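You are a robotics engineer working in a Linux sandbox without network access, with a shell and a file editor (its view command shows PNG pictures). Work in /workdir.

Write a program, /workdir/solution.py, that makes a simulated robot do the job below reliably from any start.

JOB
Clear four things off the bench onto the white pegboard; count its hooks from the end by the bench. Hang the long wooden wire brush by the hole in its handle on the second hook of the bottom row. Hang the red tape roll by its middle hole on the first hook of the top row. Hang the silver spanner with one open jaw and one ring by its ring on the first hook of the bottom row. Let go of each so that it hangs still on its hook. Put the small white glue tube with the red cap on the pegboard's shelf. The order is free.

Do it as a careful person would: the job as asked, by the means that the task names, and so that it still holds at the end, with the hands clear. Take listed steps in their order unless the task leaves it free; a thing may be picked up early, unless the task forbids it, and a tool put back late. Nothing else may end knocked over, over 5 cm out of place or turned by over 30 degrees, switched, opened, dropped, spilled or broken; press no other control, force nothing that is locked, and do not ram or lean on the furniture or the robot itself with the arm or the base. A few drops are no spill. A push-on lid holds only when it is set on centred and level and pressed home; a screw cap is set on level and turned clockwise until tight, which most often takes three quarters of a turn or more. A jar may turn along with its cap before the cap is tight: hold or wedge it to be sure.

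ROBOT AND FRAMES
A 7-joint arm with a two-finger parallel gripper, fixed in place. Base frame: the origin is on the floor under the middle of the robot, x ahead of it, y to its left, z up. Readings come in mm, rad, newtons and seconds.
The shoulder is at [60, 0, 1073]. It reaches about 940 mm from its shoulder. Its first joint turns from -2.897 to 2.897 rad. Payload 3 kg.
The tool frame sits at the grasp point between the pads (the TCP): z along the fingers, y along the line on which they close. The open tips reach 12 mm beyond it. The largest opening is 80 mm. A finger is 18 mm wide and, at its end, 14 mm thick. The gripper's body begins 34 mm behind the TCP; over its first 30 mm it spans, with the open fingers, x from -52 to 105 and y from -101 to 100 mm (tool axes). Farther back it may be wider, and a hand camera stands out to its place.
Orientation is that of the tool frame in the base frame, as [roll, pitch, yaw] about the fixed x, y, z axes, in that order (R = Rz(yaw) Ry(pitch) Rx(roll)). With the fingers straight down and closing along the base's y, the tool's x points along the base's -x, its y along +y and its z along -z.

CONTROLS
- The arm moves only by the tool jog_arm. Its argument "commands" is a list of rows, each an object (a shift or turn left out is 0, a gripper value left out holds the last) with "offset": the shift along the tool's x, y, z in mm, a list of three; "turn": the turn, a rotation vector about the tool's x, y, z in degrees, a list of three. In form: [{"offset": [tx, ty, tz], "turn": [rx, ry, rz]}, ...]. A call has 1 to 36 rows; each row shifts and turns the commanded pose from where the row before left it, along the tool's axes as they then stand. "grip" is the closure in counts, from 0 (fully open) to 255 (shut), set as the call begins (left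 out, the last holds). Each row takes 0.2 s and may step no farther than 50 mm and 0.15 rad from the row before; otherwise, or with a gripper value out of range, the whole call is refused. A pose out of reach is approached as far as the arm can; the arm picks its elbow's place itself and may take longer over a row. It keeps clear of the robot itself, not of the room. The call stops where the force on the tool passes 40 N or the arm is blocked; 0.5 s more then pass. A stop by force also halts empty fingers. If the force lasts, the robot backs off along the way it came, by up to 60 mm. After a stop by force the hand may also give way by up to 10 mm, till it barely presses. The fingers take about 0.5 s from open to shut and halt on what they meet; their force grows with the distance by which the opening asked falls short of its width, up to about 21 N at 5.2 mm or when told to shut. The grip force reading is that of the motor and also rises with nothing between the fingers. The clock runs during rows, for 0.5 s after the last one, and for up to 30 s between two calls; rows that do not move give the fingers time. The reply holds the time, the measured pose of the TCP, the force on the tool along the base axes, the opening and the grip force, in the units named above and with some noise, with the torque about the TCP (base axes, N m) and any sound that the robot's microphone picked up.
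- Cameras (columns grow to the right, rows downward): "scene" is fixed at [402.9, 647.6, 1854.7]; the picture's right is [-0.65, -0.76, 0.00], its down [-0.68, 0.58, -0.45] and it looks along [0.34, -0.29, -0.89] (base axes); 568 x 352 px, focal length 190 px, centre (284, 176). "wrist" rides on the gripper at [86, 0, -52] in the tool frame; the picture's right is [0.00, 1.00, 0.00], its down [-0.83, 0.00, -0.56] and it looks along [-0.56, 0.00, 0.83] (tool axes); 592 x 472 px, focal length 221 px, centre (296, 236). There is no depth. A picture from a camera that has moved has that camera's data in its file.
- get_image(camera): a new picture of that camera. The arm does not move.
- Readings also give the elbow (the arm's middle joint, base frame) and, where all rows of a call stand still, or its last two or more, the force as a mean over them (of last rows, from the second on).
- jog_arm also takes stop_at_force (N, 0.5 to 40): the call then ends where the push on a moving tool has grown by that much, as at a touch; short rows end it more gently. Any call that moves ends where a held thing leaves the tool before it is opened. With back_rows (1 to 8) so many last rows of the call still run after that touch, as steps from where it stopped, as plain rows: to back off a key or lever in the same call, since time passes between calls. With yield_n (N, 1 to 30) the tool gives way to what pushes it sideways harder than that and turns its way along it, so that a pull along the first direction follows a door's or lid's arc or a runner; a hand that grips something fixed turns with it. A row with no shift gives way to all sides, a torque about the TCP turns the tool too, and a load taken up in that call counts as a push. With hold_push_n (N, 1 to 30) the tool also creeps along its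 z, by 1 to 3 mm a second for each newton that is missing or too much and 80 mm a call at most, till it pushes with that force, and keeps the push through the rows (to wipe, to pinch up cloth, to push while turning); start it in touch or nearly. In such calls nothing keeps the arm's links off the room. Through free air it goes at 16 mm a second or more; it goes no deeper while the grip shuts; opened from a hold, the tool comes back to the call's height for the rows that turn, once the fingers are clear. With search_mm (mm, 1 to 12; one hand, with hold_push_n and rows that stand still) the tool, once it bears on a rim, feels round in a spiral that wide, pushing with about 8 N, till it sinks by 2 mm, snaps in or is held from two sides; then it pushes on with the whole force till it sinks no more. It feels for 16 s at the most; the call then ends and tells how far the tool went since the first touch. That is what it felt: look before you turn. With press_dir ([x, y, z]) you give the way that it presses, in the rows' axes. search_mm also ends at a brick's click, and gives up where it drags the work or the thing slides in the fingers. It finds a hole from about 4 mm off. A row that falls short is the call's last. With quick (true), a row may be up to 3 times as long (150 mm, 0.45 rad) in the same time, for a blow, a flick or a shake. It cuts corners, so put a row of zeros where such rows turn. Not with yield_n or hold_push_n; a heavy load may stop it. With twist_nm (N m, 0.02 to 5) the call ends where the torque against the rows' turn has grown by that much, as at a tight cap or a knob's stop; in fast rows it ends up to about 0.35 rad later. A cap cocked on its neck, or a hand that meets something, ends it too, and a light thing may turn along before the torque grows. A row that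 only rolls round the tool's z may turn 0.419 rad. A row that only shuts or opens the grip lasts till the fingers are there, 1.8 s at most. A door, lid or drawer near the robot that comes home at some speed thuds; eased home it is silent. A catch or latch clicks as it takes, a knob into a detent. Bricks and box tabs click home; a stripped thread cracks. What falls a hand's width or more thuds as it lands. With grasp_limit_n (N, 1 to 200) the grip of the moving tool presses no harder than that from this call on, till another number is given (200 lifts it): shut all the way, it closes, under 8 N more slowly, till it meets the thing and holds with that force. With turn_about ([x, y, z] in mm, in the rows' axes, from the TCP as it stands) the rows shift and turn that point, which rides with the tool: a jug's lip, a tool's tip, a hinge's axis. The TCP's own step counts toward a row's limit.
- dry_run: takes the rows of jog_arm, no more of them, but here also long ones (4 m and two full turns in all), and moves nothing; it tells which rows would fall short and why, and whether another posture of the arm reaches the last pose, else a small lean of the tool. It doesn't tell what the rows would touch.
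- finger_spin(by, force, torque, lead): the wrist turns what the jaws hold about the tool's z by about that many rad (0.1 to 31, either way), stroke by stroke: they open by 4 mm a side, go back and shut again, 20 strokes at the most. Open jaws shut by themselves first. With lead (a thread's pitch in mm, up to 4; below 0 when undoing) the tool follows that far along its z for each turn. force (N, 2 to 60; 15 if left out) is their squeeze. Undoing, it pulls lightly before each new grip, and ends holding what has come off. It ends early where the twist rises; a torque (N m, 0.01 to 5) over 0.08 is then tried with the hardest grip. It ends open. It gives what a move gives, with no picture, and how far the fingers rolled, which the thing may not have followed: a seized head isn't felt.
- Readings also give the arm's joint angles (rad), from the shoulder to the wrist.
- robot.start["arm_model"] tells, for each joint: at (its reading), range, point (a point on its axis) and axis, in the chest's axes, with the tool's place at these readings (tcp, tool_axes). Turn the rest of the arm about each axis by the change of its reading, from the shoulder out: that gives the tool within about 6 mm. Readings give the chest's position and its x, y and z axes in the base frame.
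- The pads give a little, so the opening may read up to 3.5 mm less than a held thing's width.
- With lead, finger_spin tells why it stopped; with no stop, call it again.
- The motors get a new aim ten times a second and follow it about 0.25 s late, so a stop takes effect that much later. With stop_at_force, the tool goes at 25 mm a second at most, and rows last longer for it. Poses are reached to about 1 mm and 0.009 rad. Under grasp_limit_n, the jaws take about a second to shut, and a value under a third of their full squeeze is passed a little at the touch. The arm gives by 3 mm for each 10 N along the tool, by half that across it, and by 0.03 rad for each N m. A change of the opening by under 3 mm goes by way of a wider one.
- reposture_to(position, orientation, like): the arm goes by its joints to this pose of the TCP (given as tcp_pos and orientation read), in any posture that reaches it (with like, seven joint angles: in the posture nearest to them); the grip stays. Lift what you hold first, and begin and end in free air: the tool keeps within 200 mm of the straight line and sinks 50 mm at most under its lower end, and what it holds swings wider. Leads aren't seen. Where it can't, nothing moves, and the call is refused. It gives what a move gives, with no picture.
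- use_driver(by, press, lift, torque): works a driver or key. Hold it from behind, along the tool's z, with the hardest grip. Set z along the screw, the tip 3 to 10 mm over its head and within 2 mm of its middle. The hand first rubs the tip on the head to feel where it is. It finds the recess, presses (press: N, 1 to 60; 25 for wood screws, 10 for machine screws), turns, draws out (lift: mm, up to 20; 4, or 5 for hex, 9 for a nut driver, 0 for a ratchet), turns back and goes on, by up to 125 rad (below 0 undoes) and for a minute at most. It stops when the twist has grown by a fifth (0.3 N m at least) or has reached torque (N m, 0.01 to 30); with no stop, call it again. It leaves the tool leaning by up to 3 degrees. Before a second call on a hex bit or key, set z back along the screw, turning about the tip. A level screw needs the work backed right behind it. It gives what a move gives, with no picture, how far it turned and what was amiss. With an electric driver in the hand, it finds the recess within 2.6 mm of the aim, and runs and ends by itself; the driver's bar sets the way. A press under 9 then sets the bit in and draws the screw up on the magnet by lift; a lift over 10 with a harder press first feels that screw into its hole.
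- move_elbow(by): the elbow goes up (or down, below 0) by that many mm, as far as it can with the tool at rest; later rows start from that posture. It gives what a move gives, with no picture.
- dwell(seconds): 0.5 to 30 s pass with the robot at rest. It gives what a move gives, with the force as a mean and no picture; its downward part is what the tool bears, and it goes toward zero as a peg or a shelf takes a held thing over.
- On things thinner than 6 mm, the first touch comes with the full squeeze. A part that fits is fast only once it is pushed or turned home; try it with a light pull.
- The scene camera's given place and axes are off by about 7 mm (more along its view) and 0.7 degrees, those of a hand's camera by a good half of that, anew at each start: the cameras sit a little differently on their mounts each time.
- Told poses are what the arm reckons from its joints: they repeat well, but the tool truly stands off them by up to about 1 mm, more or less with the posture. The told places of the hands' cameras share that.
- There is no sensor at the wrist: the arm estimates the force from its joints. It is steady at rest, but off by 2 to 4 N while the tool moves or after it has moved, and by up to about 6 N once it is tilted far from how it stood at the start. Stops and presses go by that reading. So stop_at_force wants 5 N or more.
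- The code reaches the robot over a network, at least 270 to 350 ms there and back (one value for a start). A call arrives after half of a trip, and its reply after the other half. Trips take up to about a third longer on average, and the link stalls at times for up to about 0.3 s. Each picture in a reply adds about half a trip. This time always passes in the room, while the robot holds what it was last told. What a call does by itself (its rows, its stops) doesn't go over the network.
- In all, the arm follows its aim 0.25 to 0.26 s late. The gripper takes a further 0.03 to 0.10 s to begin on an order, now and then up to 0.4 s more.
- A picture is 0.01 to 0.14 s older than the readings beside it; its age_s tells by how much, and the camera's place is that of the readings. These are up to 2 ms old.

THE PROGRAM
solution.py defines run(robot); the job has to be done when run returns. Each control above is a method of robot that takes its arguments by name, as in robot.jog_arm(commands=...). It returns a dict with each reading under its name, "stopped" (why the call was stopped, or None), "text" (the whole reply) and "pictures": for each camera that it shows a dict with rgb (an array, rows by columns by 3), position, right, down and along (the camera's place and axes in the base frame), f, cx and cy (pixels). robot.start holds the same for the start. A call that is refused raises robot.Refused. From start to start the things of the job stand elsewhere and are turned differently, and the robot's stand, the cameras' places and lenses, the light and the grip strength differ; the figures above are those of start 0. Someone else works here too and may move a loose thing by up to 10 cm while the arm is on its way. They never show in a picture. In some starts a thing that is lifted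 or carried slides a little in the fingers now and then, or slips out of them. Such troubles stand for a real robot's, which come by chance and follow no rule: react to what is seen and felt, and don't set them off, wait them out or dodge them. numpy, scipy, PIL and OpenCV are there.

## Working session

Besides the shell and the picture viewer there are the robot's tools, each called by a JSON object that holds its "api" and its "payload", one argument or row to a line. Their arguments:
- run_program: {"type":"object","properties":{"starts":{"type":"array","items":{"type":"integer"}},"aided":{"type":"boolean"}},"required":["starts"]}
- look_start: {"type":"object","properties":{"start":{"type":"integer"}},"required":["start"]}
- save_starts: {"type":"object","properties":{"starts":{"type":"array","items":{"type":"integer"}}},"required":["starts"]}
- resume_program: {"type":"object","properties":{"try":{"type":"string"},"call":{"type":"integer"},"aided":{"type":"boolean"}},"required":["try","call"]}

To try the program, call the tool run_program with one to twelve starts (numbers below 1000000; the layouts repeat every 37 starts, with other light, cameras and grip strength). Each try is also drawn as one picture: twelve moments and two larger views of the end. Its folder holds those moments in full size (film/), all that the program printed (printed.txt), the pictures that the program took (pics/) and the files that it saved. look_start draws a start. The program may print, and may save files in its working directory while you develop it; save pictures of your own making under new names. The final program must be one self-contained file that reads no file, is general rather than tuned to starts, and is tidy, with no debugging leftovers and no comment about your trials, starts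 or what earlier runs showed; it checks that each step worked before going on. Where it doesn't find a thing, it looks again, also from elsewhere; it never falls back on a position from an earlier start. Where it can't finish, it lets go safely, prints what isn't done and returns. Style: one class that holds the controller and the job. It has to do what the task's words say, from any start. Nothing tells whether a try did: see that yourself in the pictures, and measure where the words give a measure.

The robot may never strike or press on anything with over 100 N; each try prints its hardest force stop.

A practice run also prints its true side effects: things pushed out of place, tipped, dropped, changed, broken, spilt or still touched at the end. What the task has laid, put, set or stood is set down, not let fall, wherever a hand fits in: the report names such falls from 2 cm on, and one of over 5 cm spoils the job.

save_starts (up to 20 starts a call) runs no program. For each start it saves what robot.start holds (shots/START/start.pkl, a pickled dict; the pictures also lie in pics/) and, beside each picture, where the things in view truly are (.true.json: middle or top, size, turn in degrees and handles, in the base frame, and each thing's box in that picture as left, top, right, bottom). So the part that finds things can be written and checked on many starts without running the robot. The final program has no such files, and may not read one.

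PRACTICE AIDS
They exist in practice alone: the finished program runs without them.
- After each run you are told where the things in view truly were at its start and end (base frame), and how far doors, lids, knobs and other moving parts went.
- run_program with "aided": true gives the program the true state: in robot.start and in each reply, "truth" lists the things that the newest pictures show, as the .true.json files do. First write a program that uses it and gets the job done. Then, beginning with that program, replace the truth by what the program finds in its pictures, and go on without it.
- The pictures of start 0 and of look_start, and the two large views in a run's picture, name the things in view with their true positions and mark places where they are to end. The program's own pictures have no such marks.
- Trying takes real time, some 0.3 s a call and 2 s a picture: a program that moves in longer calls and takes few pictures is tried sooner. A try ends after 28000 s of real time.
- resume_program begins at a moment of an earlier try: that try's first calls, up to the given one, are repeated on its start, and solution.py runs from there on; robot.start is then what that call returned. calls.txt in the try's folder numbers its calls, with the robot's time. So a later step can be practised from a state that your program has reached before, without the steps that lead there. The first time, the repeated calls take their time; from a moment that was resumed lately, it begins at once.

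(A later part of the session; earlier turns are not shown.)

```bash
cd /workdir && cat src/60_control.py
```

```text
# ---------------------------------------------------------------- the controller and the job

HOVER = shift(z=90)
SPARE = 18                                          # how much wider than a thing the fingers open
RAKE_OPENING = 30
NUDGES = [shift(), shift(), shift(-2, 0, -1), shift(2, 0, 1), shift(y=2), shift(y=-2)]      # of a way, try by try


class Setback(Exception):
    """A step that didn't work."""


class NoWay(Setback):
    """A move that the arm can't make."""


class PegboardJob:
    def __init__(self, robot):
        self.robot = robot
        self.random = np.random.default_rng(0)
        self.arm = arm_from(robot.start)
        self.read(robot.start)
        self.mount = inverse(self.tool) @ told_pose(robot.start["pictures"]["wrist"])
        self.aim = self.tool                        # the commanded pose, from which the next rows count
        self.boxes, self.rods = [], []              # the furniture
        self.prongs = {}                            # by thing: the prong that it belongs on
        self.lying = {}                             # by thing: its pose on the bench
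        self.placed = {}                            # by thing: its pose on the board
        self.tries = dict.fromkeys(THINGS, 0)       # by thing: how often the hand went for it
        self.leeway = 0                             # how far plans may cut into the room of other lying things
        self.thing, self.held = None, None          # what the fingers hold, and its pose in the tool frame

    # ------------------------------------------------------------ moving

    def read(self, reply):
        axes = Rotation.from_euler("xyz", reply["orientation"]).as_matrix()
        self.tool = self.arm.base @ frame(axes, reply["tcp_pos"])
        self.force = self.arm.base[:3, :3] @ reply["contact_force"]
        self.posture = np.array(reply["joint angles"])
        self.opening = reply["width"]
        return reply["stopped"]

    def jog(self, *poses, step=25, angle=0.1, **options):
        """Moves the tool in straight legs through the poses. Gives why it was stopped, or None."""
        start = self.aim if norm(between(self.aim, self.tool) * (1, 1, 1, 100, 100, 100)) < 4 else self.tool
        path, self.aim = [start, *subdivide(start, poses, step, angle)], poses[-1]
        rows = [{"offset": leg[:3].tolist(), "turn": np.degrees(leg[3:]).tolist()}
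                for leg in map(between, path, path[1:])]
        for first in range(0, len(rows), 36):
            stopped = self.read(self.robot.jog_arm(commands=rows[first:first + 36], **options))
            if stopped:
                self.aim = self.tool
                return stopped
        return None

    def move(self, *poses, **options):
        """A jog that has to arrive."""
        stopped = self.jog(*poses, **options)
        if stopped or norm(between(self.tool, poses[-1])[:3]) > 8:
            raise Setback(stopped or "the arm fell short")

    def set_opening(self, opening):
        grip = int(np.clip(round(255 * (1 - opening / 80)), 0, 255))
        self.read(self.robot.jog_arm(commands=[{"offset": [0, 0, 0]}] * 4, grip=grip))

    def holding(self):
        return self.thing is not None and self.opening > self.thing.width / 4

    def gap(self, spheres, rods=(), but=None):
        """The gaps between sets of spheres and the room. For the hand at work on a thing, name it as but:
        that leaves out the thing and what it may rest on."""
        boxes = self.boxes + ([] if but else [BENCH, SHELF])
        things = [(a, b, radius - self.leeway * (name in self.lying))
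                  for name, pose in {**self.lying, **self.placed}.items() if THINGS[name] is not but
                  for a, b, radius in carry_rods(pose, THINGS[name].rods)]
        return clearance(spheres, boxes, [*self.rods, *things, *rods])

    def hand_gap(self, thing, opening, *poses):
        """The smallest gap that the hand has on straight legs through the poses while at work on a thing."""
        poses = [poses[0], *subdivide(poses[0], poses[1:], 15, 0.15)]
        body, fingers = (carry_beads(poses, beads(rods)) for rods in (HAND_RODS, finger_rods(opening)))
        return min(self.gap(np.hstack([body, fingers]), but=thing).min(), clearance(body, [BENCH, SHELF]).min())

    def thing_gaps(self, thing, places):
        return self.gap(carry_beads(places, beads(thing.rods)), but=thing)

    def posture_for(self, *poses, least_ease=0.1):
        """The best posture in which to begin straight legs through the poses, or None."""
        seeds = self.random.uniform(*self.arm.limits.T, (150, 7))
        seeds[:, 3], seeds[0] = 2, self.posture
        postures, there = reach(self.arm, seeds, poses[0], 30)
        first, ease = postures, there.astype(float)
        for pose in subdivide(poses[0], poses, 40, 0.15):
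            first, postures, ease = (kept[ease > least_ease] for kept in (first, postures, ease))
            if not len(first):
                return None
            postures, there = reach(self.arm, postures, pose, 4)
            ease = np.min([ease * there, joint_slack(self.arm, postures) / 0.4,
                           self.gap(link_beads(self.arm, postures)) / 70], axis=0)
        elbow = (link_moves(self.arm, first)[:, 3] @ np.r_[self.arm.points[3], 1])[:, 2]
        merit = np.where(ease > least_ease, ease + elbow / 1000 - 0.08 * norm(first - self.posture), -np.inf)
        return first[merit.argmax()] if ease.max() > least_ease else None

    def route_gaps(self, routes):
        """The smallest gaps to the room and to the robot's own trunk all along routes in joint space."""
        postures = np.linspace(routes[:, :-1], routes[:, 1:], 12, axis=2).reshape(-1, 7)
        links = link_beads(self.arm, postures)
        load = carry_rods(self.held, self.thing.rods) if self.thing else []
        hand = carry_beads(tool_poses(self.arm, postures), beads(HAND_RODS + finger_rods(self.opening) + load))
        shoulder = carry(self.arm.base, self.arm.points[1])
        trunk = [(shoulder - 300 * Z, shoulder, 100)]
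        upper_arm = (norm(hand[:, :, None, :3] - links[:, None, :3, :3]) - hand[..., 3:] - 60).min((1, 2))
        return np.min([self.gap(links), self.gap(hand, rods=trunk), upper_arm], axis=0).reshape(len(routes), -1)

    def route_to(self, posture, detour):
        """Postures that lead clear of everything to the given one; the straight way unless a detour is asked."""
        routes = np.linspace(self.posture, posture, 4)[None]
        for spread in (0.5, 0.5, 0.4, 0.3, 0.3, 0.2, 0.2, 0.1, 0):
            gaps = self.route_gaps(routes)
            wanted = min(45, 0.8 * gaps[0, 0], 0.8 * gaps[0, -1])
            cost = (np.diff(routes, axis=1) ** 2).sum((1, 2)) + (np.maximum(60 - gaps, 0) ** 2).mean(1) / 20
            best = (cost + np.maximum(wanted - gaps.min(1), 0)).argmin()
            route, gap = routes[best], gaps[best].min()
            if gap >= wanted and (len(routes) > 1 or not detour):
                return route[1:] if len(routes) > 1 else route[3:]
            routes = np.tile(route, (30, 1, 1))
            nudges = self.random.normal(size=(30, 1, 7)) + 0.5 * self.random.normal(size=(30, 2, 7))
            nudges[0] *= detour
            routes[:, 1:3] = np.clip(route[1:3] + spread * nudges, *(self.arm.limits + (0.1, -0.1)).T)
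        if gap < min(12, wanted - 3):
            raise NoWay("there is no clear way for the arm")
        return route[1:]

    def travel(self, pose, posture=None):
        """Takes the tool to a pose by the arm's joints."""
        posture = self.posture_for(pose) if posture is None else posture
        if posture is None:
            raise NoWay("a pose is out of reach")
        for attempt in range(4):
            route = [self.posture, *self.route_to(posture, detour=attempt > 0)]
            route = np.concatenate([np.linspace(a, b, int(norm(b - a) / 1.5) + 2)[1:] for a, b in zip(route, route[1:])])
            try:
                for like, stop in zip(route, inverse(self.arm.base) @ [*tool_poses(self.arm, route)[:-1], pose]):
                    stopped = self.read(self.robot.reposture_to(
                        position=stop[:3, 3].tolist(), orientation=roll_pitch_yaw(stop).tolist(), like=like.tolist()))
                    if stopped:
                        raise Setback(stopped)
                self.read(self.robot.dwell(seconds=0.5))
                self.aim = pose
                return
            except self.robot.Refused:
                continue
        raise NoWay("the arm found no way")

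    # ------------------------------------------------------------ looking

    def look(self):
        """A picture from the wrist camera, with the fingers and the palm masked out."""
        shot = self.robot.get_image(camera="wrist")["pictures"]["wrist"]
        free = np.pad(np.ones(np.subtract(shot["rgb"].shape[:2], 6), np.uint8), 3)
        picture = Picture(blur(shot["rgb"], 0.7), self.mount, shot["f"],
                          np.array([shot["cx"], shot["cy"]]) - 0.5, free)
        finger = ((11, -2, 14), (11, 17, 14), (13, -2, -40), (13, 30, -40), (13, 30, -22))
        for side in (-1, 1):
            corners = [(face * x, side * (self.opening / 2 + y), z) for face in (-1, 1) for x, y, z in finger]
            cv2.fillConvexPoly(free, cv2.convexHull(project(picture, corners).astype(np.int32)), 0)
        free[int(project(picture, (19, 0, -32))[1]):] = 0
        return picture._replace(pose=self.tool @ picture.pose)

    def find_board(self):
        """Draws the hand back over the shoulder and pans till the pegboard is in view."""
        shoulder = self.arm.points[1]
        self.jog(shift(-100) @ self.tool)
        for pan in (-15, -55, 25, 65, -95):
            self.jog(shift(*shoulder) @ turn(Z, pan) @ shift(300, 0, 420) @ facing(40, 180), step=40, angle=0.14)
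            placing = rough_board(self.look())
            if placing is not None:
                return placing
        raise Setback("the pegboard is not in view")

    def enter_room(self, placing):
        base = base_in_room(placing)
        self.tool = base @ inverse(self.arm.base) @ self.tool
        self.arm = self.arm._replace(base=base)
        self.boxes, self.rods = FIXED_BOXES + [HOOK_SPACE], MAGNIFIER_RODS + carry_rods(base, STAND_RODS)

    def measure_board(self):
        """Looks at the board from several sides: that places it, calibrates the camera and shows the hooks."""
        placing, pictures = self.find_board(), []
        for aside in (0, 50, -50):
            self.enter_room(placing)
            for y, z, yaw, dip, roll in BOARD_VIEWS:
                with suppress(Setback):
                    self.travel(shift(-190, y + aside, z) @ turn(Z, yaw) @ facing(dip, roll))
                    picture = self.look()
                    pictures.append(picture._replace(pose=inverse(self.arm.base) @ picture.pose))
            placing, error, misfit = calibrate(pictures, placing)
            self.enter_room(placing)
            bottom, top = find_hooks([p._replace(pose=self.arm.base @ p.pose @ error) for p in pictures], placing[3])
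            if DEBUG: print("board", placing, between(np.eye(4), error), misfit, np.array(sum(bottom + top, [])).ravel())
            if misfit < 0.5 and len(bottom) >= 2 and top:
                self.mount, self.boxes = self.mount @ error, FIXED_BOXES
                self.prongs = {SPANNER.name: bottom[0][0], BRUSH.name: bottom[1][0], TAPE.name: top[0][0]}
                for prong in sum(bottom + top, []):
                    tip, bend, root = on_prongs(prong, [0, TIP_LENGTH, TIP_LENGTH + prong.length])
                    self.rods += [(tip, bend, PRONG_RADIUS), (bend, root, PRONG_RADIUS)]
                return
        raise Setback("the hooks could not be made out")

    def survey(self, things):
        """Finds the things on the bench; looks from more places for those that don't show."""
        self.lying = {}
        for views in BENCH_VIEWS:
            pictures = []
            for x, y, yaw in views:
                with suppress(Setback):
                    self.travel(shift(x, y, BENCH_TOP + 290) @ turn(Z, yaw) @ FINGERS_DOWN)
                    pictures.append(self.look())
            found = {thing.name: spot(thing, pictures) for thing in things if thing.name not in self.lying}
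            self.lying.update({name: pose for name, pose in found.items() if pose is not None})
            if len(self.lying) == len(things):
                return
```

```bash
cd /workdir && cat src/70_job.py; cat dev/tail.py dev/mk.sh
```

```text
    # ------------------------------------------------------------ planning

    def grip_posture(self, thing, place, grip):
        """The posture from which the hand can go down to a grip on a thing that lies at a place, or None."""
        pose, opening = place @ grip_pose(thing, grip), thing.width + SPARE
        if grip.deep and clearance(carry_beads([pose], beads(finger_rods(opening))), [BENCH])[0] < 1:
            return None
        if self.hand_gap(thing, opening, HOVER @ pose, pose) < 4:
            return None
        return self.posture_for(HOVER @ pose, pose)

    def open_ways(self, thing, held):
        """The ways to the board that are open to a thing held like that, each with the posture to begin it in."""
        for ease, way in product((0.5, 0.1), ways_to_board(thing, self.prongs.get(thing.name), held)):
            poses = way @ inverse(held)
            if self.hand_gap(thing, thing.width + SPARE, *poses) > 2:
                posture = self.posture_for(*poses, shift(z=-thing.play) @ poses[-1], least_ease=ease)
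                if posture is not None:
                    yield way, posture

    def final_grip(self, thing, place):
        """A grip in which a thing can be taken from a place and brought to the board, and its posture; or None."""
        def crampedness(grip):
            return max(0, 15 - self.hand_gap(thing, thing.width + SPARE, place @ grip_pose(thing, grip))) // 6

        for grip in sorted(thing.grips, key=crampedness):
            posture = self.grip_posture(thing, place, grip)
            if posture is not None and any(self.open_ways(thing, inverse(grip_pose(thing, grip)))):
                return grip, posture
        return None

    def plan_fetch(self, thing):
        return self.final_grip(thing, self.lying[thing.name])

    def free_places(self, thing, near):
        """The places where a thing would lie wholly on the bench and clear of the others."""
        return (place for place in open_places(near) if self.thing_gaps(thing, [place])[0] > 25
                and carry(place, beads(thing.rods)[:, :3])[:, 1].min() > BENCH[0][1])

    def better_places(self, thing, near):
        """The places from which a thing could be brought to the board."""
        if thing is SPANNER:
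            return (place for place in EDGE_PLACES
                    if self.thing_gaps(thing, [place])[0] > 25 and self.final_grip(thing, place))
        return (place for place in self.free_places(thing, near)
                if all(self.final_grip(thing, place @ turn(Z, slack)) for slack in (-12, 12)))

    def plan_slide(self, thing):
        """For a thing that can't be taken as it lies: a grip, its posture and a path to a better place; or None."""
        place = self.lying[thing.name]
        goals = list(islice(self.better_places(thing, place), 4))
        grips = (grip for grip in sliding_grips(thing) if self.grip_posture(thing, place, grip) is not None)
        for grip in islice(grips, 12):
            for goal, unturned in product(goals, (0, 0.5, 1)):
                inside = shift(y=max(0, 190 - goal[1, 3])) @ goal
                legs = [shift(*unturned * (inside - place)[:3, 3]) @ place, inside, goal]
                path = [place, *subdivide(place, legs, 10, 0.08)]
                gaps, poses = self.thing_gaps(thing, path), path @ grip_pose(thing, grip)
                if gaps.min() > min(4, gaps[0] - 1) and self.hand_gap(thing, thing.width, *poses) > 3:
                    posture = self.posture_for(HOVER @ poses[0], *poses[::2], HOVER @ poses[-1])
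                    if posture is not None:
                        return grip, posture, path
        return None

    def plan_rake(self, thing):
        """For a thing that no grip suits: the tool behind it, its posture and the pull that rakes it out; or None."""
        place, fingers = self.lying[thing.name], beads(finger_rods(RAKE_OPENING))
        for yaw, x, lean in product((180, 270, 225, 315, 0), (0, 25, -25, 50, -50), (-15, -28)):
            pull = carry(turn(Z, yaw), X)
            over = place @ grip_pose(thing, Grip(x, yaw - heading(place[:3, 0]), lean))
            starts = [shift(*-behind * pull) @ over for behind in range(130, -30, -2)]
            gaps = clearance(carry_beads(starts, fingers), rods=carry_rods(place, thing.rods))
            if gaps.min() > -6 or gaps[0] < 2 or (place[:3, 3] + 90 * pull)[1] < min(place[1, 3] - 1, 200):
                continue
            start, stroke = starts[np.argmax(gaps < 2) - 1], shift(*90 * pull)
            poses = HOVER @ start, start, stroke @ start, HOVER @ stroke @ start
            gap_before, *gaps = self.thing_gaps(thing, [place, *subdivide(place, [stroke @ place], 15, 1)])
            if self.hand_gap(thing, RAKE_OPENING, *poses) > 3 and min(gaps) > min(4, gap_before - 1):
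                posture = self.posture_for(*poses)
                if posture is not None:
                    return inverse(place) @ start, posture, stroke
        return None

    # ------------------------------------------------------------ on the bench

    def check_place(self, thing):
        """Sees that a thing still lies about where it did, and gives its pose."""
        place, picture = self.lying[thing.name], self.look()
        guesses = [place @ shift(x) for x in (0, -5, 5)]
        seen, share = best_fit(picture, thing.outline, guesses, ABOUT_FLAT)
        if DEBUG: print("still", thing.name[:4], round(share, 2), between(place, seen)[:3], end=" ")
        if share < 0.5:
            seen = spot(thing, [picture])
        if seen is None or norm((seen - place)[:3, 3]) > 15:
            raise Setback(f"the {thing.name} is not where it was")
        seen = shift(*seen[:2, 3], BENCH_TOP) @ turn(Z, heading((place if thing is TAPE else seen)[:3, 0]))
        if norm(between(place, seen)[3:]) > 0.2:
            raise Setback(f"the {thing.name} lies otherwise than it did")
        self.lying[thing.name] = seen
        return seen

    def reach_down(self, thing, tool, opening, posture):
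        """Lowers the tool to a pose in a thing's frame, with a look before each leg."""
        self.tries[thing.name] += 1
        self.set_opening(opening)
        if DEBUG: print("\ntake", thing.name, self.lying[thing.name][:2, 3], between(FINGERS_DOWN, tool), end=" ")
        self.travel(HOVER @ self.lying[thing.name] @ tool, posture)
        self.move(shift(z=thing.level + 20) @ self.check_place(thing) @ tool, step=15)
        pose = self.check_place(thing) @ tool
        if self.hand_gap(thing, opening, self.tool, pose) < 0:
            raise Setback(f"there is no room to reach the {thing.name}")
        self.jog(*(shift(z=z) @ pose for z in (4, 2.5, 1, 0)), step=4, stop_at_force=9)
        if DEBUG: print("\ndown", between(pose, self.tool)[:3], self.force, end=" ")
        if self.tool[2, 3] > pose[2, 3] + 3:
            raise Setback(f"the fingers met something on their way down to the {thing.name}")

    def take(self, thing, grip, posture):
        """Shuts the fingers on a thing."""
        self.reach_down(thing, grip_pose(thing, grip), thing.width + SPARE, posture)
        self.set_opening(0)
        if DEBUG: print("shut", self.opening, self.force)
        if abs(self.opening - thing.width) > 6:
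            self.set_opening(thing.width + SPARE)
            raise Setback(f"the fingers missed the {thing.name}")
        pose = self.lying.pop(thing.name) @ grip_pose(thing, grip)
        self.thing, self.held = thing, inverse(shift(z=self.tool[2, 3] - pose[2, 3]) @ grip_pose(thing, grip))

    def let_go(self):
        self.set_opening(self.opening + SPARE)
        self.thing = None

    def set_down(self, place):
        self.jog(shift(z=-3) @ place @ inverse(self.held), step=2, stop_at_force=7)
        self.let_go()
        self.move(HOVER @ self.tool, step=15)

    def slide(self, thing, grip, posture, path):
        self.take(thing, grip, posture)
        self.move(*shift(z=4) @ path @ inverse(self.held))
        if DEBUG: print("slid", self.opening)
        self.set_down(path[-1])

    def rake(self, thing, tool, posture, stroke):
        self.reach_down(thing, tool, RAKE_OPENING, posture)
        start = shift(z=1) @ self.tool
        self.jog(start, stroke @ start, step=5, stop_at_force=15)
        self.move(HOVER @ shift(*-0.2 * stroke[:3, 3]) @ self.tool, step=15)

    def put_back(self):
        """Lays what the fingers hold on a free part of the bench."""
        for place in islice(self.free_places(self.thing, shift(-400, 260, BENCH_TOP)), 100):
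            pose = place @ inverse(self.held)
            posture = self.posture_for(HOVER @ pose, pose)
            if posture is not None and self.hand_gap(self.thing, self.opening + SPARE, HOVER @ pose, pose) > 2:
                self.travel(HOVER @ pose, posture)
                self.set_down(place)
                return
        raise Setback(f"there is no room to lay the {self.thing.name} down")

    # ------------------------------------------------------------ at the board

    def check_hold(self, searching=False):
        """Sees how the thing sits in the fingers now."""
        if not self.holding():
            raise Setback(f"the {self.thing.name} slipped out of the fingers")
        if self.thing is TUBE:      # the fingers hide all of it but its end
            return
        picture = self.look()._replace(pose=self.mount)
        slips = product((0, -4, -10, 8), (0, 6), (0, -12, 12)) if searching else [(0, 0, 0)]
        guesses = [shift(x, 0, z) @ turn(Y, tilt) @ self.held for x, z, tilt in slips]
        held, share = best_fit(picture, self.thing.outline, guesses, GRIPPED)
        if DEBUG: print("hold", between(self.held, held), round(share, 2), self.force, joint_slack(self.arm, self.posture[None]), end=" ")
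        if share > 0.45:
            self.held = held
        elif searching:
            raise Setback(f"the {self.thing.name} sits badly in the fingers")
        else:
            self.check_hold(searching=True)

    def hole_offset(self, place):
        """How far the held thing's hole is from where it would be at a place."""
        return (self.tool @ self.held @ self.thing.hole - place @ self.thing.hole)[:3, 3]

    def follow(self, way, trail):
        """Leads the held thing along a way and lowers it. Tells whether it bears there; notes its steps in trail."""
        thing = self.thing
        for place, step, allowed in [(way[1], 12, np.inf)] + [(place, 4, 5) for place in way[1:]]:
            trail.append(self.tool)
            if self.hand_gap(thing, self.opening, self.tool, place @ inverse(self.held)) < -2:
                return False
            self.jog(place @ inverse(self.held), step=step, angle=step / 100)
            self.check_hold()
            if DEBUG: print("lag", self.hole_offset(place))
            if norm(self.hole_offset(place)) > allowed:
                return False
        trail.append(self.tool)
        down = -Z if thing is TUBE or thing is TAPE else -way[-1][:3, 0]
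        self.jog(shift(*(thing.play + 7) * down) @ self.tool, step=1, stop_at_force=6)
        self.check_hold()
        if DEBUG: print("sunk", thing.name, self.hole_offset(way[-1]) @ down - thing.play)
        return abs(self.hole_offset(way[-1]) @ down - thing.play) < 4.5

    def approach(self, thing):
        """Carries the held thing to the beginning of a way to its place, and gives that way."""
        for way, posture in islice(self.open_ways(thing, self.held), 4):
            with suppress(NoWay):
                self.travel(way[0] @ inverse(self.held), posture)
                self.check_hold(searching=True)
                return way
        raise Setback(f"the arm found no way to the board with the {thing.name}")

    def deliver(self, thing):
        """Brings the held thing to its place on the board and lets go once it bears there."""
        for nudge in NUDGES:
            way, trail = self.approach(thing), []
            try:
                if self.follow(nudge @ way, trail):
                    self.let_go()
                    return
            finally:
                if self.holding():
                    self.jog(*reversed(trail), step=4, angle=0.04)
                else:
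                    self.jog(self.tool @ shift(z=-35), shift(-90) @ self.tool @ shift(z=-35), step=10)
        raise Setback(f"the {thing.name} would not go onto its place")

    def shows_on_board(self, thing, place):
        """Whether a new picture shows a thing at its place on the board."""
        picture = self.look()
        if thing is TUBE:
            shelf = np.stack(np.meshgrid(np.arange(-95, 0), place[1, 3] + np.arange(-80, 80), SHELF_TOP + 12), -1)
            shade = np.log(sample(picture.rgb, project(picture, shelf[:, :, 0])) + 10)
            if DEBUG: print("red", (shade[..., 0] - shade[..., 1] > 0.7).sum())
            return (shade[..., 0] - shade[..., 1] > 0.7).sum() > 60
        seen, share = best_fit(picture, thing.outline, [place], HANGING)
        if DEBUG: print("shows", thing.name, round(share, 2), between(place, seen))
        return share > 0.5

    def confirm(self, thing):
        """Sees that a thing stays where it was let go; looks from more places if it doesn't show."""
        best_way = ways_to_board(thing, self.prongs.get(thing.name), frame())[0]
        place = self.placed[thing.name] = shift(z=-thing.play) @ best_way[-1]
        if self.shows_on_board(thing, place):
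            return
        for offset, up in (((-190, 0, 150), Z), ((-190, 90, 110), -Z), ((-200, -70, 130), Z)):
            with suppress(Setback):
                self.travel(looking(place[:3, 3] + offset, place[:3, 3], up) @ inverse(self.mount))
                if self.shows_on_board(thing, place):
                    return
        del self.placed[thing.name]
        raise Setback(f"the {thing.name} did not stay on the board")

    # ------------------------------------------------------------ the job

    def left_over(self):
        return [thing for thing in THINGS.values() if thing.name not in self.placed]

    def fetch(self, thing, grip, posture):
        self.take(thing, grip, posture)
        self.move(HOVER @ self.tool, step=12)
        self.deliver(thing)
        self.confirm(thing)

    def next_step(self):
        """Clears one thing away, or else moves one to where it can be taken. Tells whether there was one."""
        self.survey(self.left_over())
        things = sorted((THINGS[name] for name in self.lying), key=lambda thing: self.tries[thing.name] // 3)
        moves = [(self.plan_fetch, self.fetch), (self.plan_slide, self.slide), (self.plan_rake, self.rake)]
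        for self.leeway, (plan_move, move), thing in product((0, 8, 16), moves, things):
            if plan := plan_move(thing):
                move(thing, *plan)
                return True
        return False

    def recover(self):
        """Gets the hand off the bench and empty."""
        self.read(self.robot.dwell(seconds=1))
        if self.tool[2, 3] < BENCH_TOP + 70:
            self.jog(HOVER @ self.tool, step=15)
        if self.holding():
            self.put_back()
        self.thing = None

    def run(self):
        self.measure_board()
        for _ in range(16):
            try:
                if self.thing:
                    self.recover()
                if not self.left_over() or not self.next_step():
                    break
            except Setback as setback:
                print(f"Setback: {setback}")
                with suppress(Setback):
                    self.recover()
        for thing in self.left_over():
            print(f"Not done: the {thing.name} is not on the pegboard.")


np.set_printoptions(suppress=True,precision=2,linewidth=190)
import pickle,io,traceback,builtins
DEBUG=1
_out=io.StringIO()
def print(*a,**k): builtins.print(*a,file=_out,**k)
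class Spy:
    def __init__(s,r): s.r=r;s.start=r.start;s.Refused=r.Refused;s.n=-1;s.last={};s.t=0
    def __getattr__(s,name):
        def f(**k):
            s.n+=1
            if s.n>520: raise RuntimeError('too many calls')
            try: o=getattr(s.r,name)(**k)
            except s.Refused as e: print(f'[{s.n}] refused',name,np.array(s.last.get('joint angles')),np.array(k.get('like')));raise
            s.last=o;s.t=o.get('time_s',s.t)
            if o.get('stopped') and 'as much as' not in o['stopped']: print(f'[{s.n}] !! STOP',name,o['stopped'])
            for l in o['text'].split('\n'):
                if 'sound' in l or 'heard' in l: print(f'[{s.n}] !!',l)
            return o
        return f
class Dev(PegboardJob):
    log=[]
    def look(s):
        p=super().look();s.log.append(dict(tool=inverse(s.arm.base)@s.tool,q=s.posture,opening=s.opening,held=s.held,thing=s.thing and s.thing.name,truth=s.robot.last.get('truth'),call=s.robot.n,why=traceback.extract_stack()[-2].name))
        print(f'<{len(s.log)-1}@{s.robot.n}>',end=' ');return p
def run(robot):
    j=Dev(Spy(robot))
    try: j.run()
    except Exception: print('!!',traceback.format_exc()[-600:])
    pickle.dump(dict(log=j.log,mount=j.mount,base=j.arm.base,placed=j.placed,prongs={k:tuple(v) for k,v in j.prongs.items()}),open('log.pkl','wb'))
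    open('out.txt','w').write(_out.getvalue())
#!/bin/bash
cd /workdir; cat src/[1-8]*.py "$@" > solution.py; python -c "import ast;ast.parse(open('/workdir/solution.py').read())"
```

```bash
cd /workdir && cat dev/lib.py dev/t9.py dev/sub.py dev/s.sh dev/o.sh; ls runs | tail -20; ls dev v
```

```text
import os;os.environ['OMP_NUM_THREADS']=os.environ['OPENBLAS_NUM_THREADS']='1'
import sys,glob;sys.path.insert(0,'/workdir/dev')
from common import *
_src=''.join(open(f).read() for f in sorted(glob.glob('/workdir/src/[1-8]*.py')));open('/workdir/v/all.py','w').write(_src);exec(compile(_src,'/workdir/v/all.py','exec'))
np.set_printoptions(suppress=True,precision=2,linewidth=190)
def true_base(s):
    R,t=room(s);return shift(-759.6,-194.2,0)@inverse(frame(R,t))
def load(run,s):
    d=f'/workdir/runs/{run:03d}_start{s}';L=pickle.load(open(d+'/log.pkl','rb'))
    fs=sorted(glob.glob(d+'/pics/*wrist.png'),key=lambda f:int(f.split('/')[-1].split('_')[0]));fs=fs[len(fs)-len(L['log']):]
    class R: pass
    def pic(k):
        j=PegboardJob.__new__(PegboardJob);j.robot=R();o=L['log'][k];j.mount=L['mount'];j.mount_error=np.eye(4);j.arm=Arm(L['base'],0,0,0,0,0);C=o['tool']@L['mount'];j.opening=o['opening'];j.tool=L['base']@o['tool']
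        m=dict(f=L.get('f',221),cx=296,cy=236,right=C[:3,0],down=C[:3,1],along=C[:3,2],position=C[:3,3])
        j.robot.get_image=lambda camera:dict(pictures=dict(wrist=dict(rgb=np.array(Image.open(fs[k]).convert('RGB')),**m)))
        return j.look()
    L['pic']=pic;L['n']=len(fs);L['fs']=fs;return L
NAMES=dict(brush=('wire brush',20),spanner=('spanner',4),tape=('insulating tape roll',9),tube=('glue tube',6))
def true_pose(s,n):
    t=truth(s%37)[NAMES[n][0]];return true_base(s)@shift(*t['centre'][:2],820)@turn(Z,t['yaw']+180*(n!='tube'))
def u8(p): return np.clip(p.rgb*(.6+.4*p.free[...,None]),0,255).astype('u1')
TH=dict(brush=BRUSH,spanner=SPANNER,tape=TAPE,tube=TUBE);DEBUG=0
def draw(p,th,pose,sc=3,pad=15):
    px=project(p,carry(pose,th.outline(carry(inverse(pose),p.pose[:3,3]))[0]));k=(px>0).all(1)&(px<(592,472)).all(1)
    if not k.any(): return np.zeros((9,9,3),'u1')
    px=px[k];lo=np.maximum(px.min(0)-pad,0).astype(int);hi=(px.max(0)+pad).astype(int)
    im=cv2.resize(u8(p)[lo[1]:hi[1],lo[0]:hi[0]],None,fx=sc,fy=sc,interpolation=cv2.INTER_CUBIC)
    for q in px: cv2.circle(im,tuple(((q-lo+.5)*sc).astype(int)),0 if sc<3 else 1,(0,255,0),-1)
    return im
def offline(s):
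    class R: pass
    r=R();r.start=start(s);j=PegboardJob(r);B=true_base(s);j.enter_room([B[0,3],B[1,3],heading(B[:3,0])]);j.boxes=FIXED_BOXES
    P=[Prong(-65.1,1297,50.3),Prong(-87.3,1297,50.3),Prong(-330.2,1297,75.6),Prong(-76.2,1500.2,85.5),Prong(-254,1500.2,85.5)]
    j.prongs={SPANNER.name:P[0],BRUSH.name:P[2],TAPE.name:P[3]}
    for p in P:
        a,b,c=on_prongs(p,[0,TIP_LENGTH,TIP_LENGTH+p.length]);j.rods+=[(a,b,2.2),(b,c,2.2)]
    j.lying={TH[n].name:true_pose(s,n) for n in TH}
    return j
exec(open('/workdir/dev/lib.py').read())
import time
for s in eval(sys.argv[1]):
    j=offline(s);o=f'{s:2}';t=time.time()
    for n in ('tube','tape','brush','spanner'):
        th=TH[n]
        if len(sys.argv)<3 or n in sys.argv[2]:
          g=j.final_grip(th,j.lying[th.name])
          if not g:
            r=j.plan_slide(th);o+=f' | SLIDE {np.round(r[0])} {r[2][-1][:2,3]} {len(r[2])}' if r else ' | RAKE '+str([between(FINGERS_DOWN,k[0]),k[2][:2,3]] if (k:=j.plan_rake(th)) else None)
            if r: g=j.final_grip(th,r[2][-1])
          if g:
            g=g[0];h=inverse(grip_pose(th,g));w=next(j.open_ways(th,h),None)
            k=[np.allclose(a[-1],w[0][-1]) for a in ways_to_board(th,j.prongs.get(th.name),h)].index(True) if w else None
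            o+=f' | {g.x:3} {g.yaw:3} {g.lean:3} w{k}'
        del j.lying[th.name]
    print(o,round(time.time()-t),flush=True)
def sub(f,*pairs):
    f='/workdir/'+f;s=open(f).read()
    for a,b in zip(pairs[::2],pairs[1::2]):
        if isinstance(a,tuple):
            assert s.count(a[0])==1,(f,a[0]);i=s.index(a[0]);k=s.index(a[1],i) if a[1] else len(s);s=s[:i]+b+s[k:]
        else:
            assert s.count(a)==1,(f,a,s.count(a));s=s.replace(a,b)
    open(f,'w').write(s)
#!/bin/bash
# s.sh RUN : one-line story per start
for d in /workdir/runs/$(printf %03d $1)_*; do echo -n "== ${d##*start}: "; grep -o "Setback.*\|Not done.*\|!! heard.*\|!! STOP.*limit at [0-9]*\|sunk.*\|shows [a-z ]* [0-9.]*\|slid.*\|^take [a-z]*\|shut [0-9.]*\|!! Trace.*\|.*Error:.*" $d/out.txt | sed 's/  */ /g; s/\(\.[0-9][0-9]\)[0-9]*/\1/; s/; the comm.*//; s/(the read.*//; s/^take //; s/sunk [a-z ]*/sunk /; s/shows [a-z ]*/ok /; s/stopped in row [0-9]*: //; s/the force on the tool passed its limit at/F/' | tr '\n' '|'; echo; done
#!/bin/bash
# o.sh RUN START [from-line] : log without routine lines
grep -v "^<[0-9@]*> hold.* lag\|refused rep" /workdir/runs/$(printf %03d $1)_start$2/out.txt | sed 's/; the commanded pose is now the measured one//; s/  */ /g; s/<[0-9@]*> \(<[0-9@]*> \)*\(<[0-9@]*>\)/\2/; s/hold .* sunk/sunk/' | cut -c1-${W:-170} | sed -n "${3:-1,\$}p"
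015_start0
016_start0
017_start1
017_start26
018_start0
018_start12
018_start2
018_start26
018_start27
018_start6
019_start0
019_start24
019_start26
019_start5
020_start10
020_start23
020_start26
020_start27
020_start7
020_start8
dev:
base.py
cams4.pkl
cams5.pkl
collect.py
common.py
exp.py
exp2.py
fitbrush.py
kin.py
lat.py
lib.py
mk.sh
o.sh
probe.py
s.sh
sheet.py
sub.py
t1.py
t10.py
t11.py
t12.py
t13.py
t14.py
t2.py
t3.py
t4.py
t5.py
t6.py
t7.py
t8.py
t9.py
tail.py

v:
a.png
all.py
b.png
o1
o2
```

```bash
cd /workdir && dev/s.sh 020; dev/o.sh 020 7
```

```text
== 0: grep: /workdir/runs/016_start0/out.txt: No such file or directory
grep: /workdir/runs/016_start7/out.txt: No such file or directory
```

```bash
cd /workdir && dev/s.sh 20; dev/o.sh 20 7; dev/o.sh 20 10; dev/o.sh 20 8 | tail -30
```

```text
== 10: ValueError: max() iterable argument is empty|
== 23: ValueError: max() iterable argument is empty|
== 26: glue|shut 17.9|sunk 0.07|wire|shut 29.6|sunk -0.90|ok 0.93|ValueError: max() iterable argument is empty|
== 27: glue|shut 17.9|sunk -3.82|tape|shut 54.1|sunk 1.15|ok 0.75|wire|shut 29.6|sunk -0.05|ok 0.95|spanner|shut 13.1|slid 0.0|spanner|shut 13.1|slid 13.1|spanner|shut 12.3|sunk -4.04|ok 0.76|
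== 7: glue|shut 17.8|sunk 0.16|wire|shut 29.6|sunk -0.17|ok 0.78|tape|shut 54.4|slid 54.4|tape|shut 54.0|sunk 0.79|ok 0.68|spanner|shut 14.4|slid 14.4|spanner|shut 12.2|sunk -3.24|ok 0.74|
== 8: glue|shut 17.9|sunk 0.07|tape|shut 53.6|sunk -0.19|ok 0.68|wire|shut 29.4|sunk -0.17|ok 0.97|ValueError: max() iterable argument is empty|
<7@55> 0.08 0.72 1.23 1.39 1.76 1.85 0.47 0.05 0.47 0.24 0.16 board [-608.99 -295.23 0.09 1571.81] [ 0.71 2.74 -0.87 -0. -0. 0.01] 0.1914325156869836 [ -86.8 1297.06 50.7
<10@65> glue tube 0.78/0.92 0.21/0.55 tape roll 0.67/0.81 0.67/0.81 wire brush 0.74/0.59 0.62/0.53 spanner 0.83/0.80 0.75/0.65 
take glue tube [-485.84 313.79] [ 9. 0. -15.71 0. -0.26 0. ] <11@70> still glue 0.85 [-0.53 -1.19 0.02] <12@72> still glue 0.66 [-1.59 0.27 -0.02] 
down [0.36 0.62 0.23] [-0.8 0.7 -0.5] shut 17.8 [-0.6 0.6 -0.3]
lag [-0.37 0.18 0.14]
lag [-0.37 0.22 -0.06]
lag [-0.17 0.02 -0.16]
sunk glue tube 0.16205492015228629
<13@87> red 267
<16@99> tape roll 0.67/0.79 0.67/0.79 wire brush 0.74/0.57 0.62/0.54 spanner 0.82/0.77 0.74/0.65 
take wire brush [-608.06 261.31] [-33. 0. -24.3 0. 0. 0. ] <17@103> still wire 0.82 [-0.82 -0.63 0.15] <18@105> still wire 0.82 [-0.58 -0.62 0.38] 
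down [0.45 0.67 0.2 ] [ 0.1 0.3 -0.3] shut 29.6 [ 0.3 0.7 -0.2]
<32@139> sunk wire brush -0.1787447476856172
<33@142> shows wire brush 0.78 [ 2.69 -6.03 -13.7 0.03 -0.18 0.07]
<36@155> tape roll 0.66/0.78 0.66/0.78 spanner 0.83/0.79 0.74/0.69 
take tape roll [-232.79 382.5 ] [ 0. 0. -17.09 0.45 -0.34 1.79] <37@159> still tape 0.69 [ 0.21 -0.92 -0.37] <38@161> still tape 0.72 [-0.23 0.91 -0.47] 
down [-0.26 0.5 0.12] [ 0.1 0.2 -1. ] shut 54.4 [ 0.4 0.3 -1.2]
slid 54.4
<41@176> tape roll 0.72/0.81 0.72/0.80 spanner 0.82/0.79 0.75/0.64 
take tape roll [-219.86 340.09] [ 0. 0. -14.3 0. -0. 2.09] <42@180> still tape 0.71 [-0.65 -0.82 -0.06] <43@182> still tape 0.72 [ 0.93 0.6 -0.36] 
down [ 0.4 -0.62 0. ] [-1. 1.1 -0.3] shut 54.0 [-1.1 0.9 -0.3]
<50@201> sunk tape roll 0.7999951749970933
<51@204> shows tape roll 0.68 [-1.2 0.21 0.29 0.02 0.05 0.01]
<54@214> spanner 0.83/0.80 0.75/0.67 
take spanner [-60.92 397.99] [-44. 0. -16.04 -0. 0.61 -0. ] <55@223> still span 0.74 [-3.47 -1.32 0.07] <56@225> still span 0.63 [0.44 0.43 0.32] 
down [0.3 0.63 0.25] [ 0.2 -0.2 -0.1] shut 14.4 [ 0.3 -0.3 -0.2]
slid 14.4
<59@241> spanner 0.55/0.92 0.47/0.61 
take spanner [-200.11 140.22] [32. 0. -2. 0. 0. 0.] <60@245> still span 0.72 [2.66 0.75 0.08] <61@247> still span 0.66 [1.2 0.04 0.24] 
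down [-0.27 -0.1 0.1 ] [ 0. -0.4 0.6] shut 12.2 [ 0.3 -0.2 0.4]
<75@280> sunk spanner -3.2466295949063353
<76@283> shows spanner 0.74 [ 2.78 0.42 0.51 0.1 -0.05 0. ]
<0@2> !! nt call last):
 File "solution.py", line 1289, in run
 try: j.run()
 ~~~~~^^
 File "solution.py", line 1248, in run
 self.measure_board()
 ~~~~~~~~~~~~~~~~~~^^
 File "solution.py", line 937, in measure_board
 placing, error, misfit = calibrate(pictures, placing)
 ~~~~~~~~~^^^^^^^^^^^^^^^^^^^
 File "solution.py", line 512, in calibrate
 values[1] -= PITCH * max(cells[:, 0].max(initial=-99) for _, cells in matches)
 ~~~^^^^^^^^^^^^^^^^^^^^^^^^^^^^^^^^^^^^^^^^^^^^^^^^^^^^^^
ValueError: max() iterable argument is empty

<11@52> glue tube 0.82/0.89 0.20/0.40 tape roll 0.75/0.70 0.75/0.69 wire brush 0.80/0.64 0.67/0.49 spanner 0.84/0.79 0.76/0.60 
take glue tube [-387.86 300.61] [ 9. 0. -15.71 0. -0.26 0. ] <12@56> still glue 0.8 [-0.01 0.12 0.04] <13@58> still glue 0.72 [-1.68 -0.32 0. ] 
down [-0.12 0.09 0.46] [-0.2 0.6 0.7] shut 17.9 [0.1 0.1 0.7]
lag [0.02 0.19 0.53]
lag [0.02 0.39 0.23]
lag [0.32 0.29 0.13]
sunk glue tube 0.07109334194797157
<14@73> red 299
<17@86> tape roll 0.74/0.71 0.74/0.71 wire brush 0.79/0.62 0.67/0.50 spanner 0.84/0.78 0.76/0.57 
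take tape roll [-248.87 242.67] [ 0. 0. -14.3 0. 0. 0. ] <18@91> still tape 0.67 [-0.05 -0.68 -0.25] <19@93> still tape 0.62 [-0.09 0.21 -0.58] 
down [0.31 0.33 0.3 ] [1.1 1.6 2.4] shut 53.6 [1. 1.2 1.8]
<26@112> sunk tape roll -0.19773895918547169
<27@115> shows tape roll 0.68 [-1.69 0.92 -1.58 0.02 0.06 -0.01]
<30@126> wire brush 0.79/0.61 0.67/0.50 spanner 0.84/0.80 0.76/0.59 
take wire brush [-576.55 253.74] [-33. 0. -24.3 0. 0. 0. ] <31@132> still wire 0.67 [-1.72 0.05 0.1 ] <32@134> still wire 0.71 [ 0.19 -0.33 0.24] 
down [-0.13 -0.67 0.6 ] [-0.2 0.9 2.5] shut 29.4 [-0.1 0.9 2.1]
<46@167> sunk wire brush -0.17750176685582542
<47@170> shows wire brush 0.97 [ 0.72 -1.09 -4.53 -0.02 -0.03 0. ]
!! not self.left_over() or not self.next_step():
 ~~~~~~~~~~~~~~^^
 File "solution.py", line 1229, in next_step
 self.survey(self.left_over())
 ~~~~~~~~~~~^^^^^^^^^^^^^^^^^^
 File "solution.py", line 959, in survey
 found = {thing.name: spot(thing, pictures) for thing in things if thing.name not in self.lying}
 ~~~~^^^^^^^^^^^^^^^^^
 File "solution.py", line 679, in spot
 picture = max(pictures, key=lambda p: in_view(p, project(p, rim)[None])[0] @ unit(p.pose[:3, 3] - rim)[:, 2])
ValueError: max() iterable argument is empty
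```

```bash
cd /workdir && ls runs/020_start10 runs/020_start10/film runs/020_start8/film; cat runs/020_start10/calls.txt | cut -c1-200; cat dev/t13.py; cat dev/common.py
```

```text
runs/020_start10:
calls.txt
film
film.png
log.pkl
out.txt
pics
printed.txt
solution.py

runs/020_start10/film:
00_0s.png
01_0s.png
02_0s.png
03_0s.png
04_0s.png
05_0s.png
06_5s.png
07_5s.png
08_5s.png
09_5s.png
10_5s.png
11_5s.png

runs/020_start8/film:
00_0s.png
01_19s.png
02_44s.png
03_66s.png
04_85s.png
05_107s.png
06_135s.png
07_161s.png
08_190s.png
09_223s.png
10_284s.png
11_320s.png
1 1.7 s jog_arm
2 4.0 s jog_arm
3 4.3 s get_image
exec(open('/workdir/dev/lib.py').read())
L=load(17,1);print([carry(L['base'],[x for x in L['log'][k]['truth'] if x['name']=='spanner'][0]['centre']).round() for k in (29,33)])
D=[]
for d in sorted(glob.glob('/workdir/runs/01[789]*')):
    s=int(d.split('start')[1]);L=pickle.load(open(d+'/log.pkl','rb'));arm=arm_from(start(s%37))
    for a,b in zip(L['log'],L['log'][1:]):
        if b['call']-a['call']==2 and a['why'] in('check_hold','check_place') and b['why']==a['why']:
            T=tool_poses(arm,np.array([a['q'],b['q']]));q=a['q'][None]
            for p in subdivide(T[0],[T[1]],10,.05): q,_=reach(arm,q,p,3)
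            D.append((s,a['thing'] or '-',a['q'],b['q']-q[0],between(T[0],T[1]),b['q']))
pickle.dump(D,open('/tmp/D.pkl','wb'))
n=np.array([norm(d[3]) for d in D]);print(len(D),np.percentile(n,[25,50,75,90,97,100]))
seen=set()
for d in sorted(D,key=lambda d:-norm(d[3])):
    if (d[0],d[1]) in seen or norm(d[3])<.08: continue
    seen.add((d[0],d[1]));print(d[0],d[1][:5],d[2],d[3],norm(d[4][:3]).round())
import pickle,json,numpy as np,cv2
from PIL import Image
def truth(s):
    return {x['name']:x for x in json.load(open(f'/workdir/shots/{s}/pics/000_scene.true.json'))['things']}
def start(s): return pickle.load(open(f'/workdir/shots/{s}/start.pkl','rb'))
def Rz(a):
    c,s=np.cos(a),np.sin(a); return np.array([[c,-s,0],[s,c,0],[0,0,1.]])
def room(s):
    "base = R@room+t ; room = base frame of start 0"
    t=truth(s%37); sh=t['pegboard shelf']; R=Rz(np.radians(sh['yaw']+90))
    return R, np.array(sh['top'])-R@np.array([710,-250,1108.])
def rect(cam,o,eu,ev,ur,vr,s,grid=10):
    c,C,im=cam[:3]
    u=np.arange(ur[0],ur[1],1/s);v=np.arange(vr[0],vr[1],1/s)[::-1]
    P=np.array(o)+u[None,:,None]*np.array(eu)+v[:,None,None]*np.array(ev)
    q=(P-c)@C; m=(q[...,:2]/q[...,2:]*221+[295.5,235.5]).astype('f4')
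    out=cv2.remap(im,m[...,0],m[...,1],cv2.INTER_CUBIC)
    if grid:
        o2=out.copy()
        for a in range(int(np.ceil(ur[0]/grid))*grid,int(ur[1]),grid):
            k=int(round((a-u[0])*s));cv2.line(o2,(k,0),(k,9999),(0,255,255));cv2.putText(out,str(a),(k,10),0,.35,(255,255,0));cv2.putText(o2,str(a),(k,10),0,.35,(255,255,0))
        for a in range(int(np.ceil(vr[0]/grid))*grid,int(vr[1]),grid):
            k=int(round((v[0]-a)*s));cv2.line(o2,(0,k),(9999,k),(0,255,255));cv2.putText(out,str(a),(0,k),0,.35,(255,255,0));cv2.putText(o2,str(a),(0,k),0,.35,(255,255,0))
        out=cv2.addWeighted(out,.7,o2,.3,0)
    return out
def tri(cams,obs):
    A=np.zeros((3,3));b=np.zeros(3);Ls=[]
    for k,px in obs.items():
        c,C=cams[k][:2];d=C@np.r_[(np.array(px)-[295.5,235.5])/221,1];d/=np.linalg.norm(d);M=np.eye(3)-np.outer(d,d);A+=M;b+=M@c;Ls.append((M,c))
    p=np.linalg.solve(A,b);return p.round(1),[round(float(np.linalg.norm(M@(p-c))),1) for M,c in Ls]
def save(rows,n='a'):
    if isinstance(rows,np.ndarray): rows=[[rows]]
    rows=[np.hstack([np.pad(i,((0,max(j.shape[0] for j in r)-i.shape[0]),(0,0),(0,0))) for i in r]) for r in rows];w=max(r.shape[1] for r in rows)
    Image.fromarray(np.vstack([np.pad(r,((0,0),(0,w-r.shape[1]),(0,0))) for r in rows])).save(f'/workdir/v/{n}.png')
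def grid(ims,k,n='a'): save([ims[i:i+k] for i in range(0,len(ims),k)],n)
```

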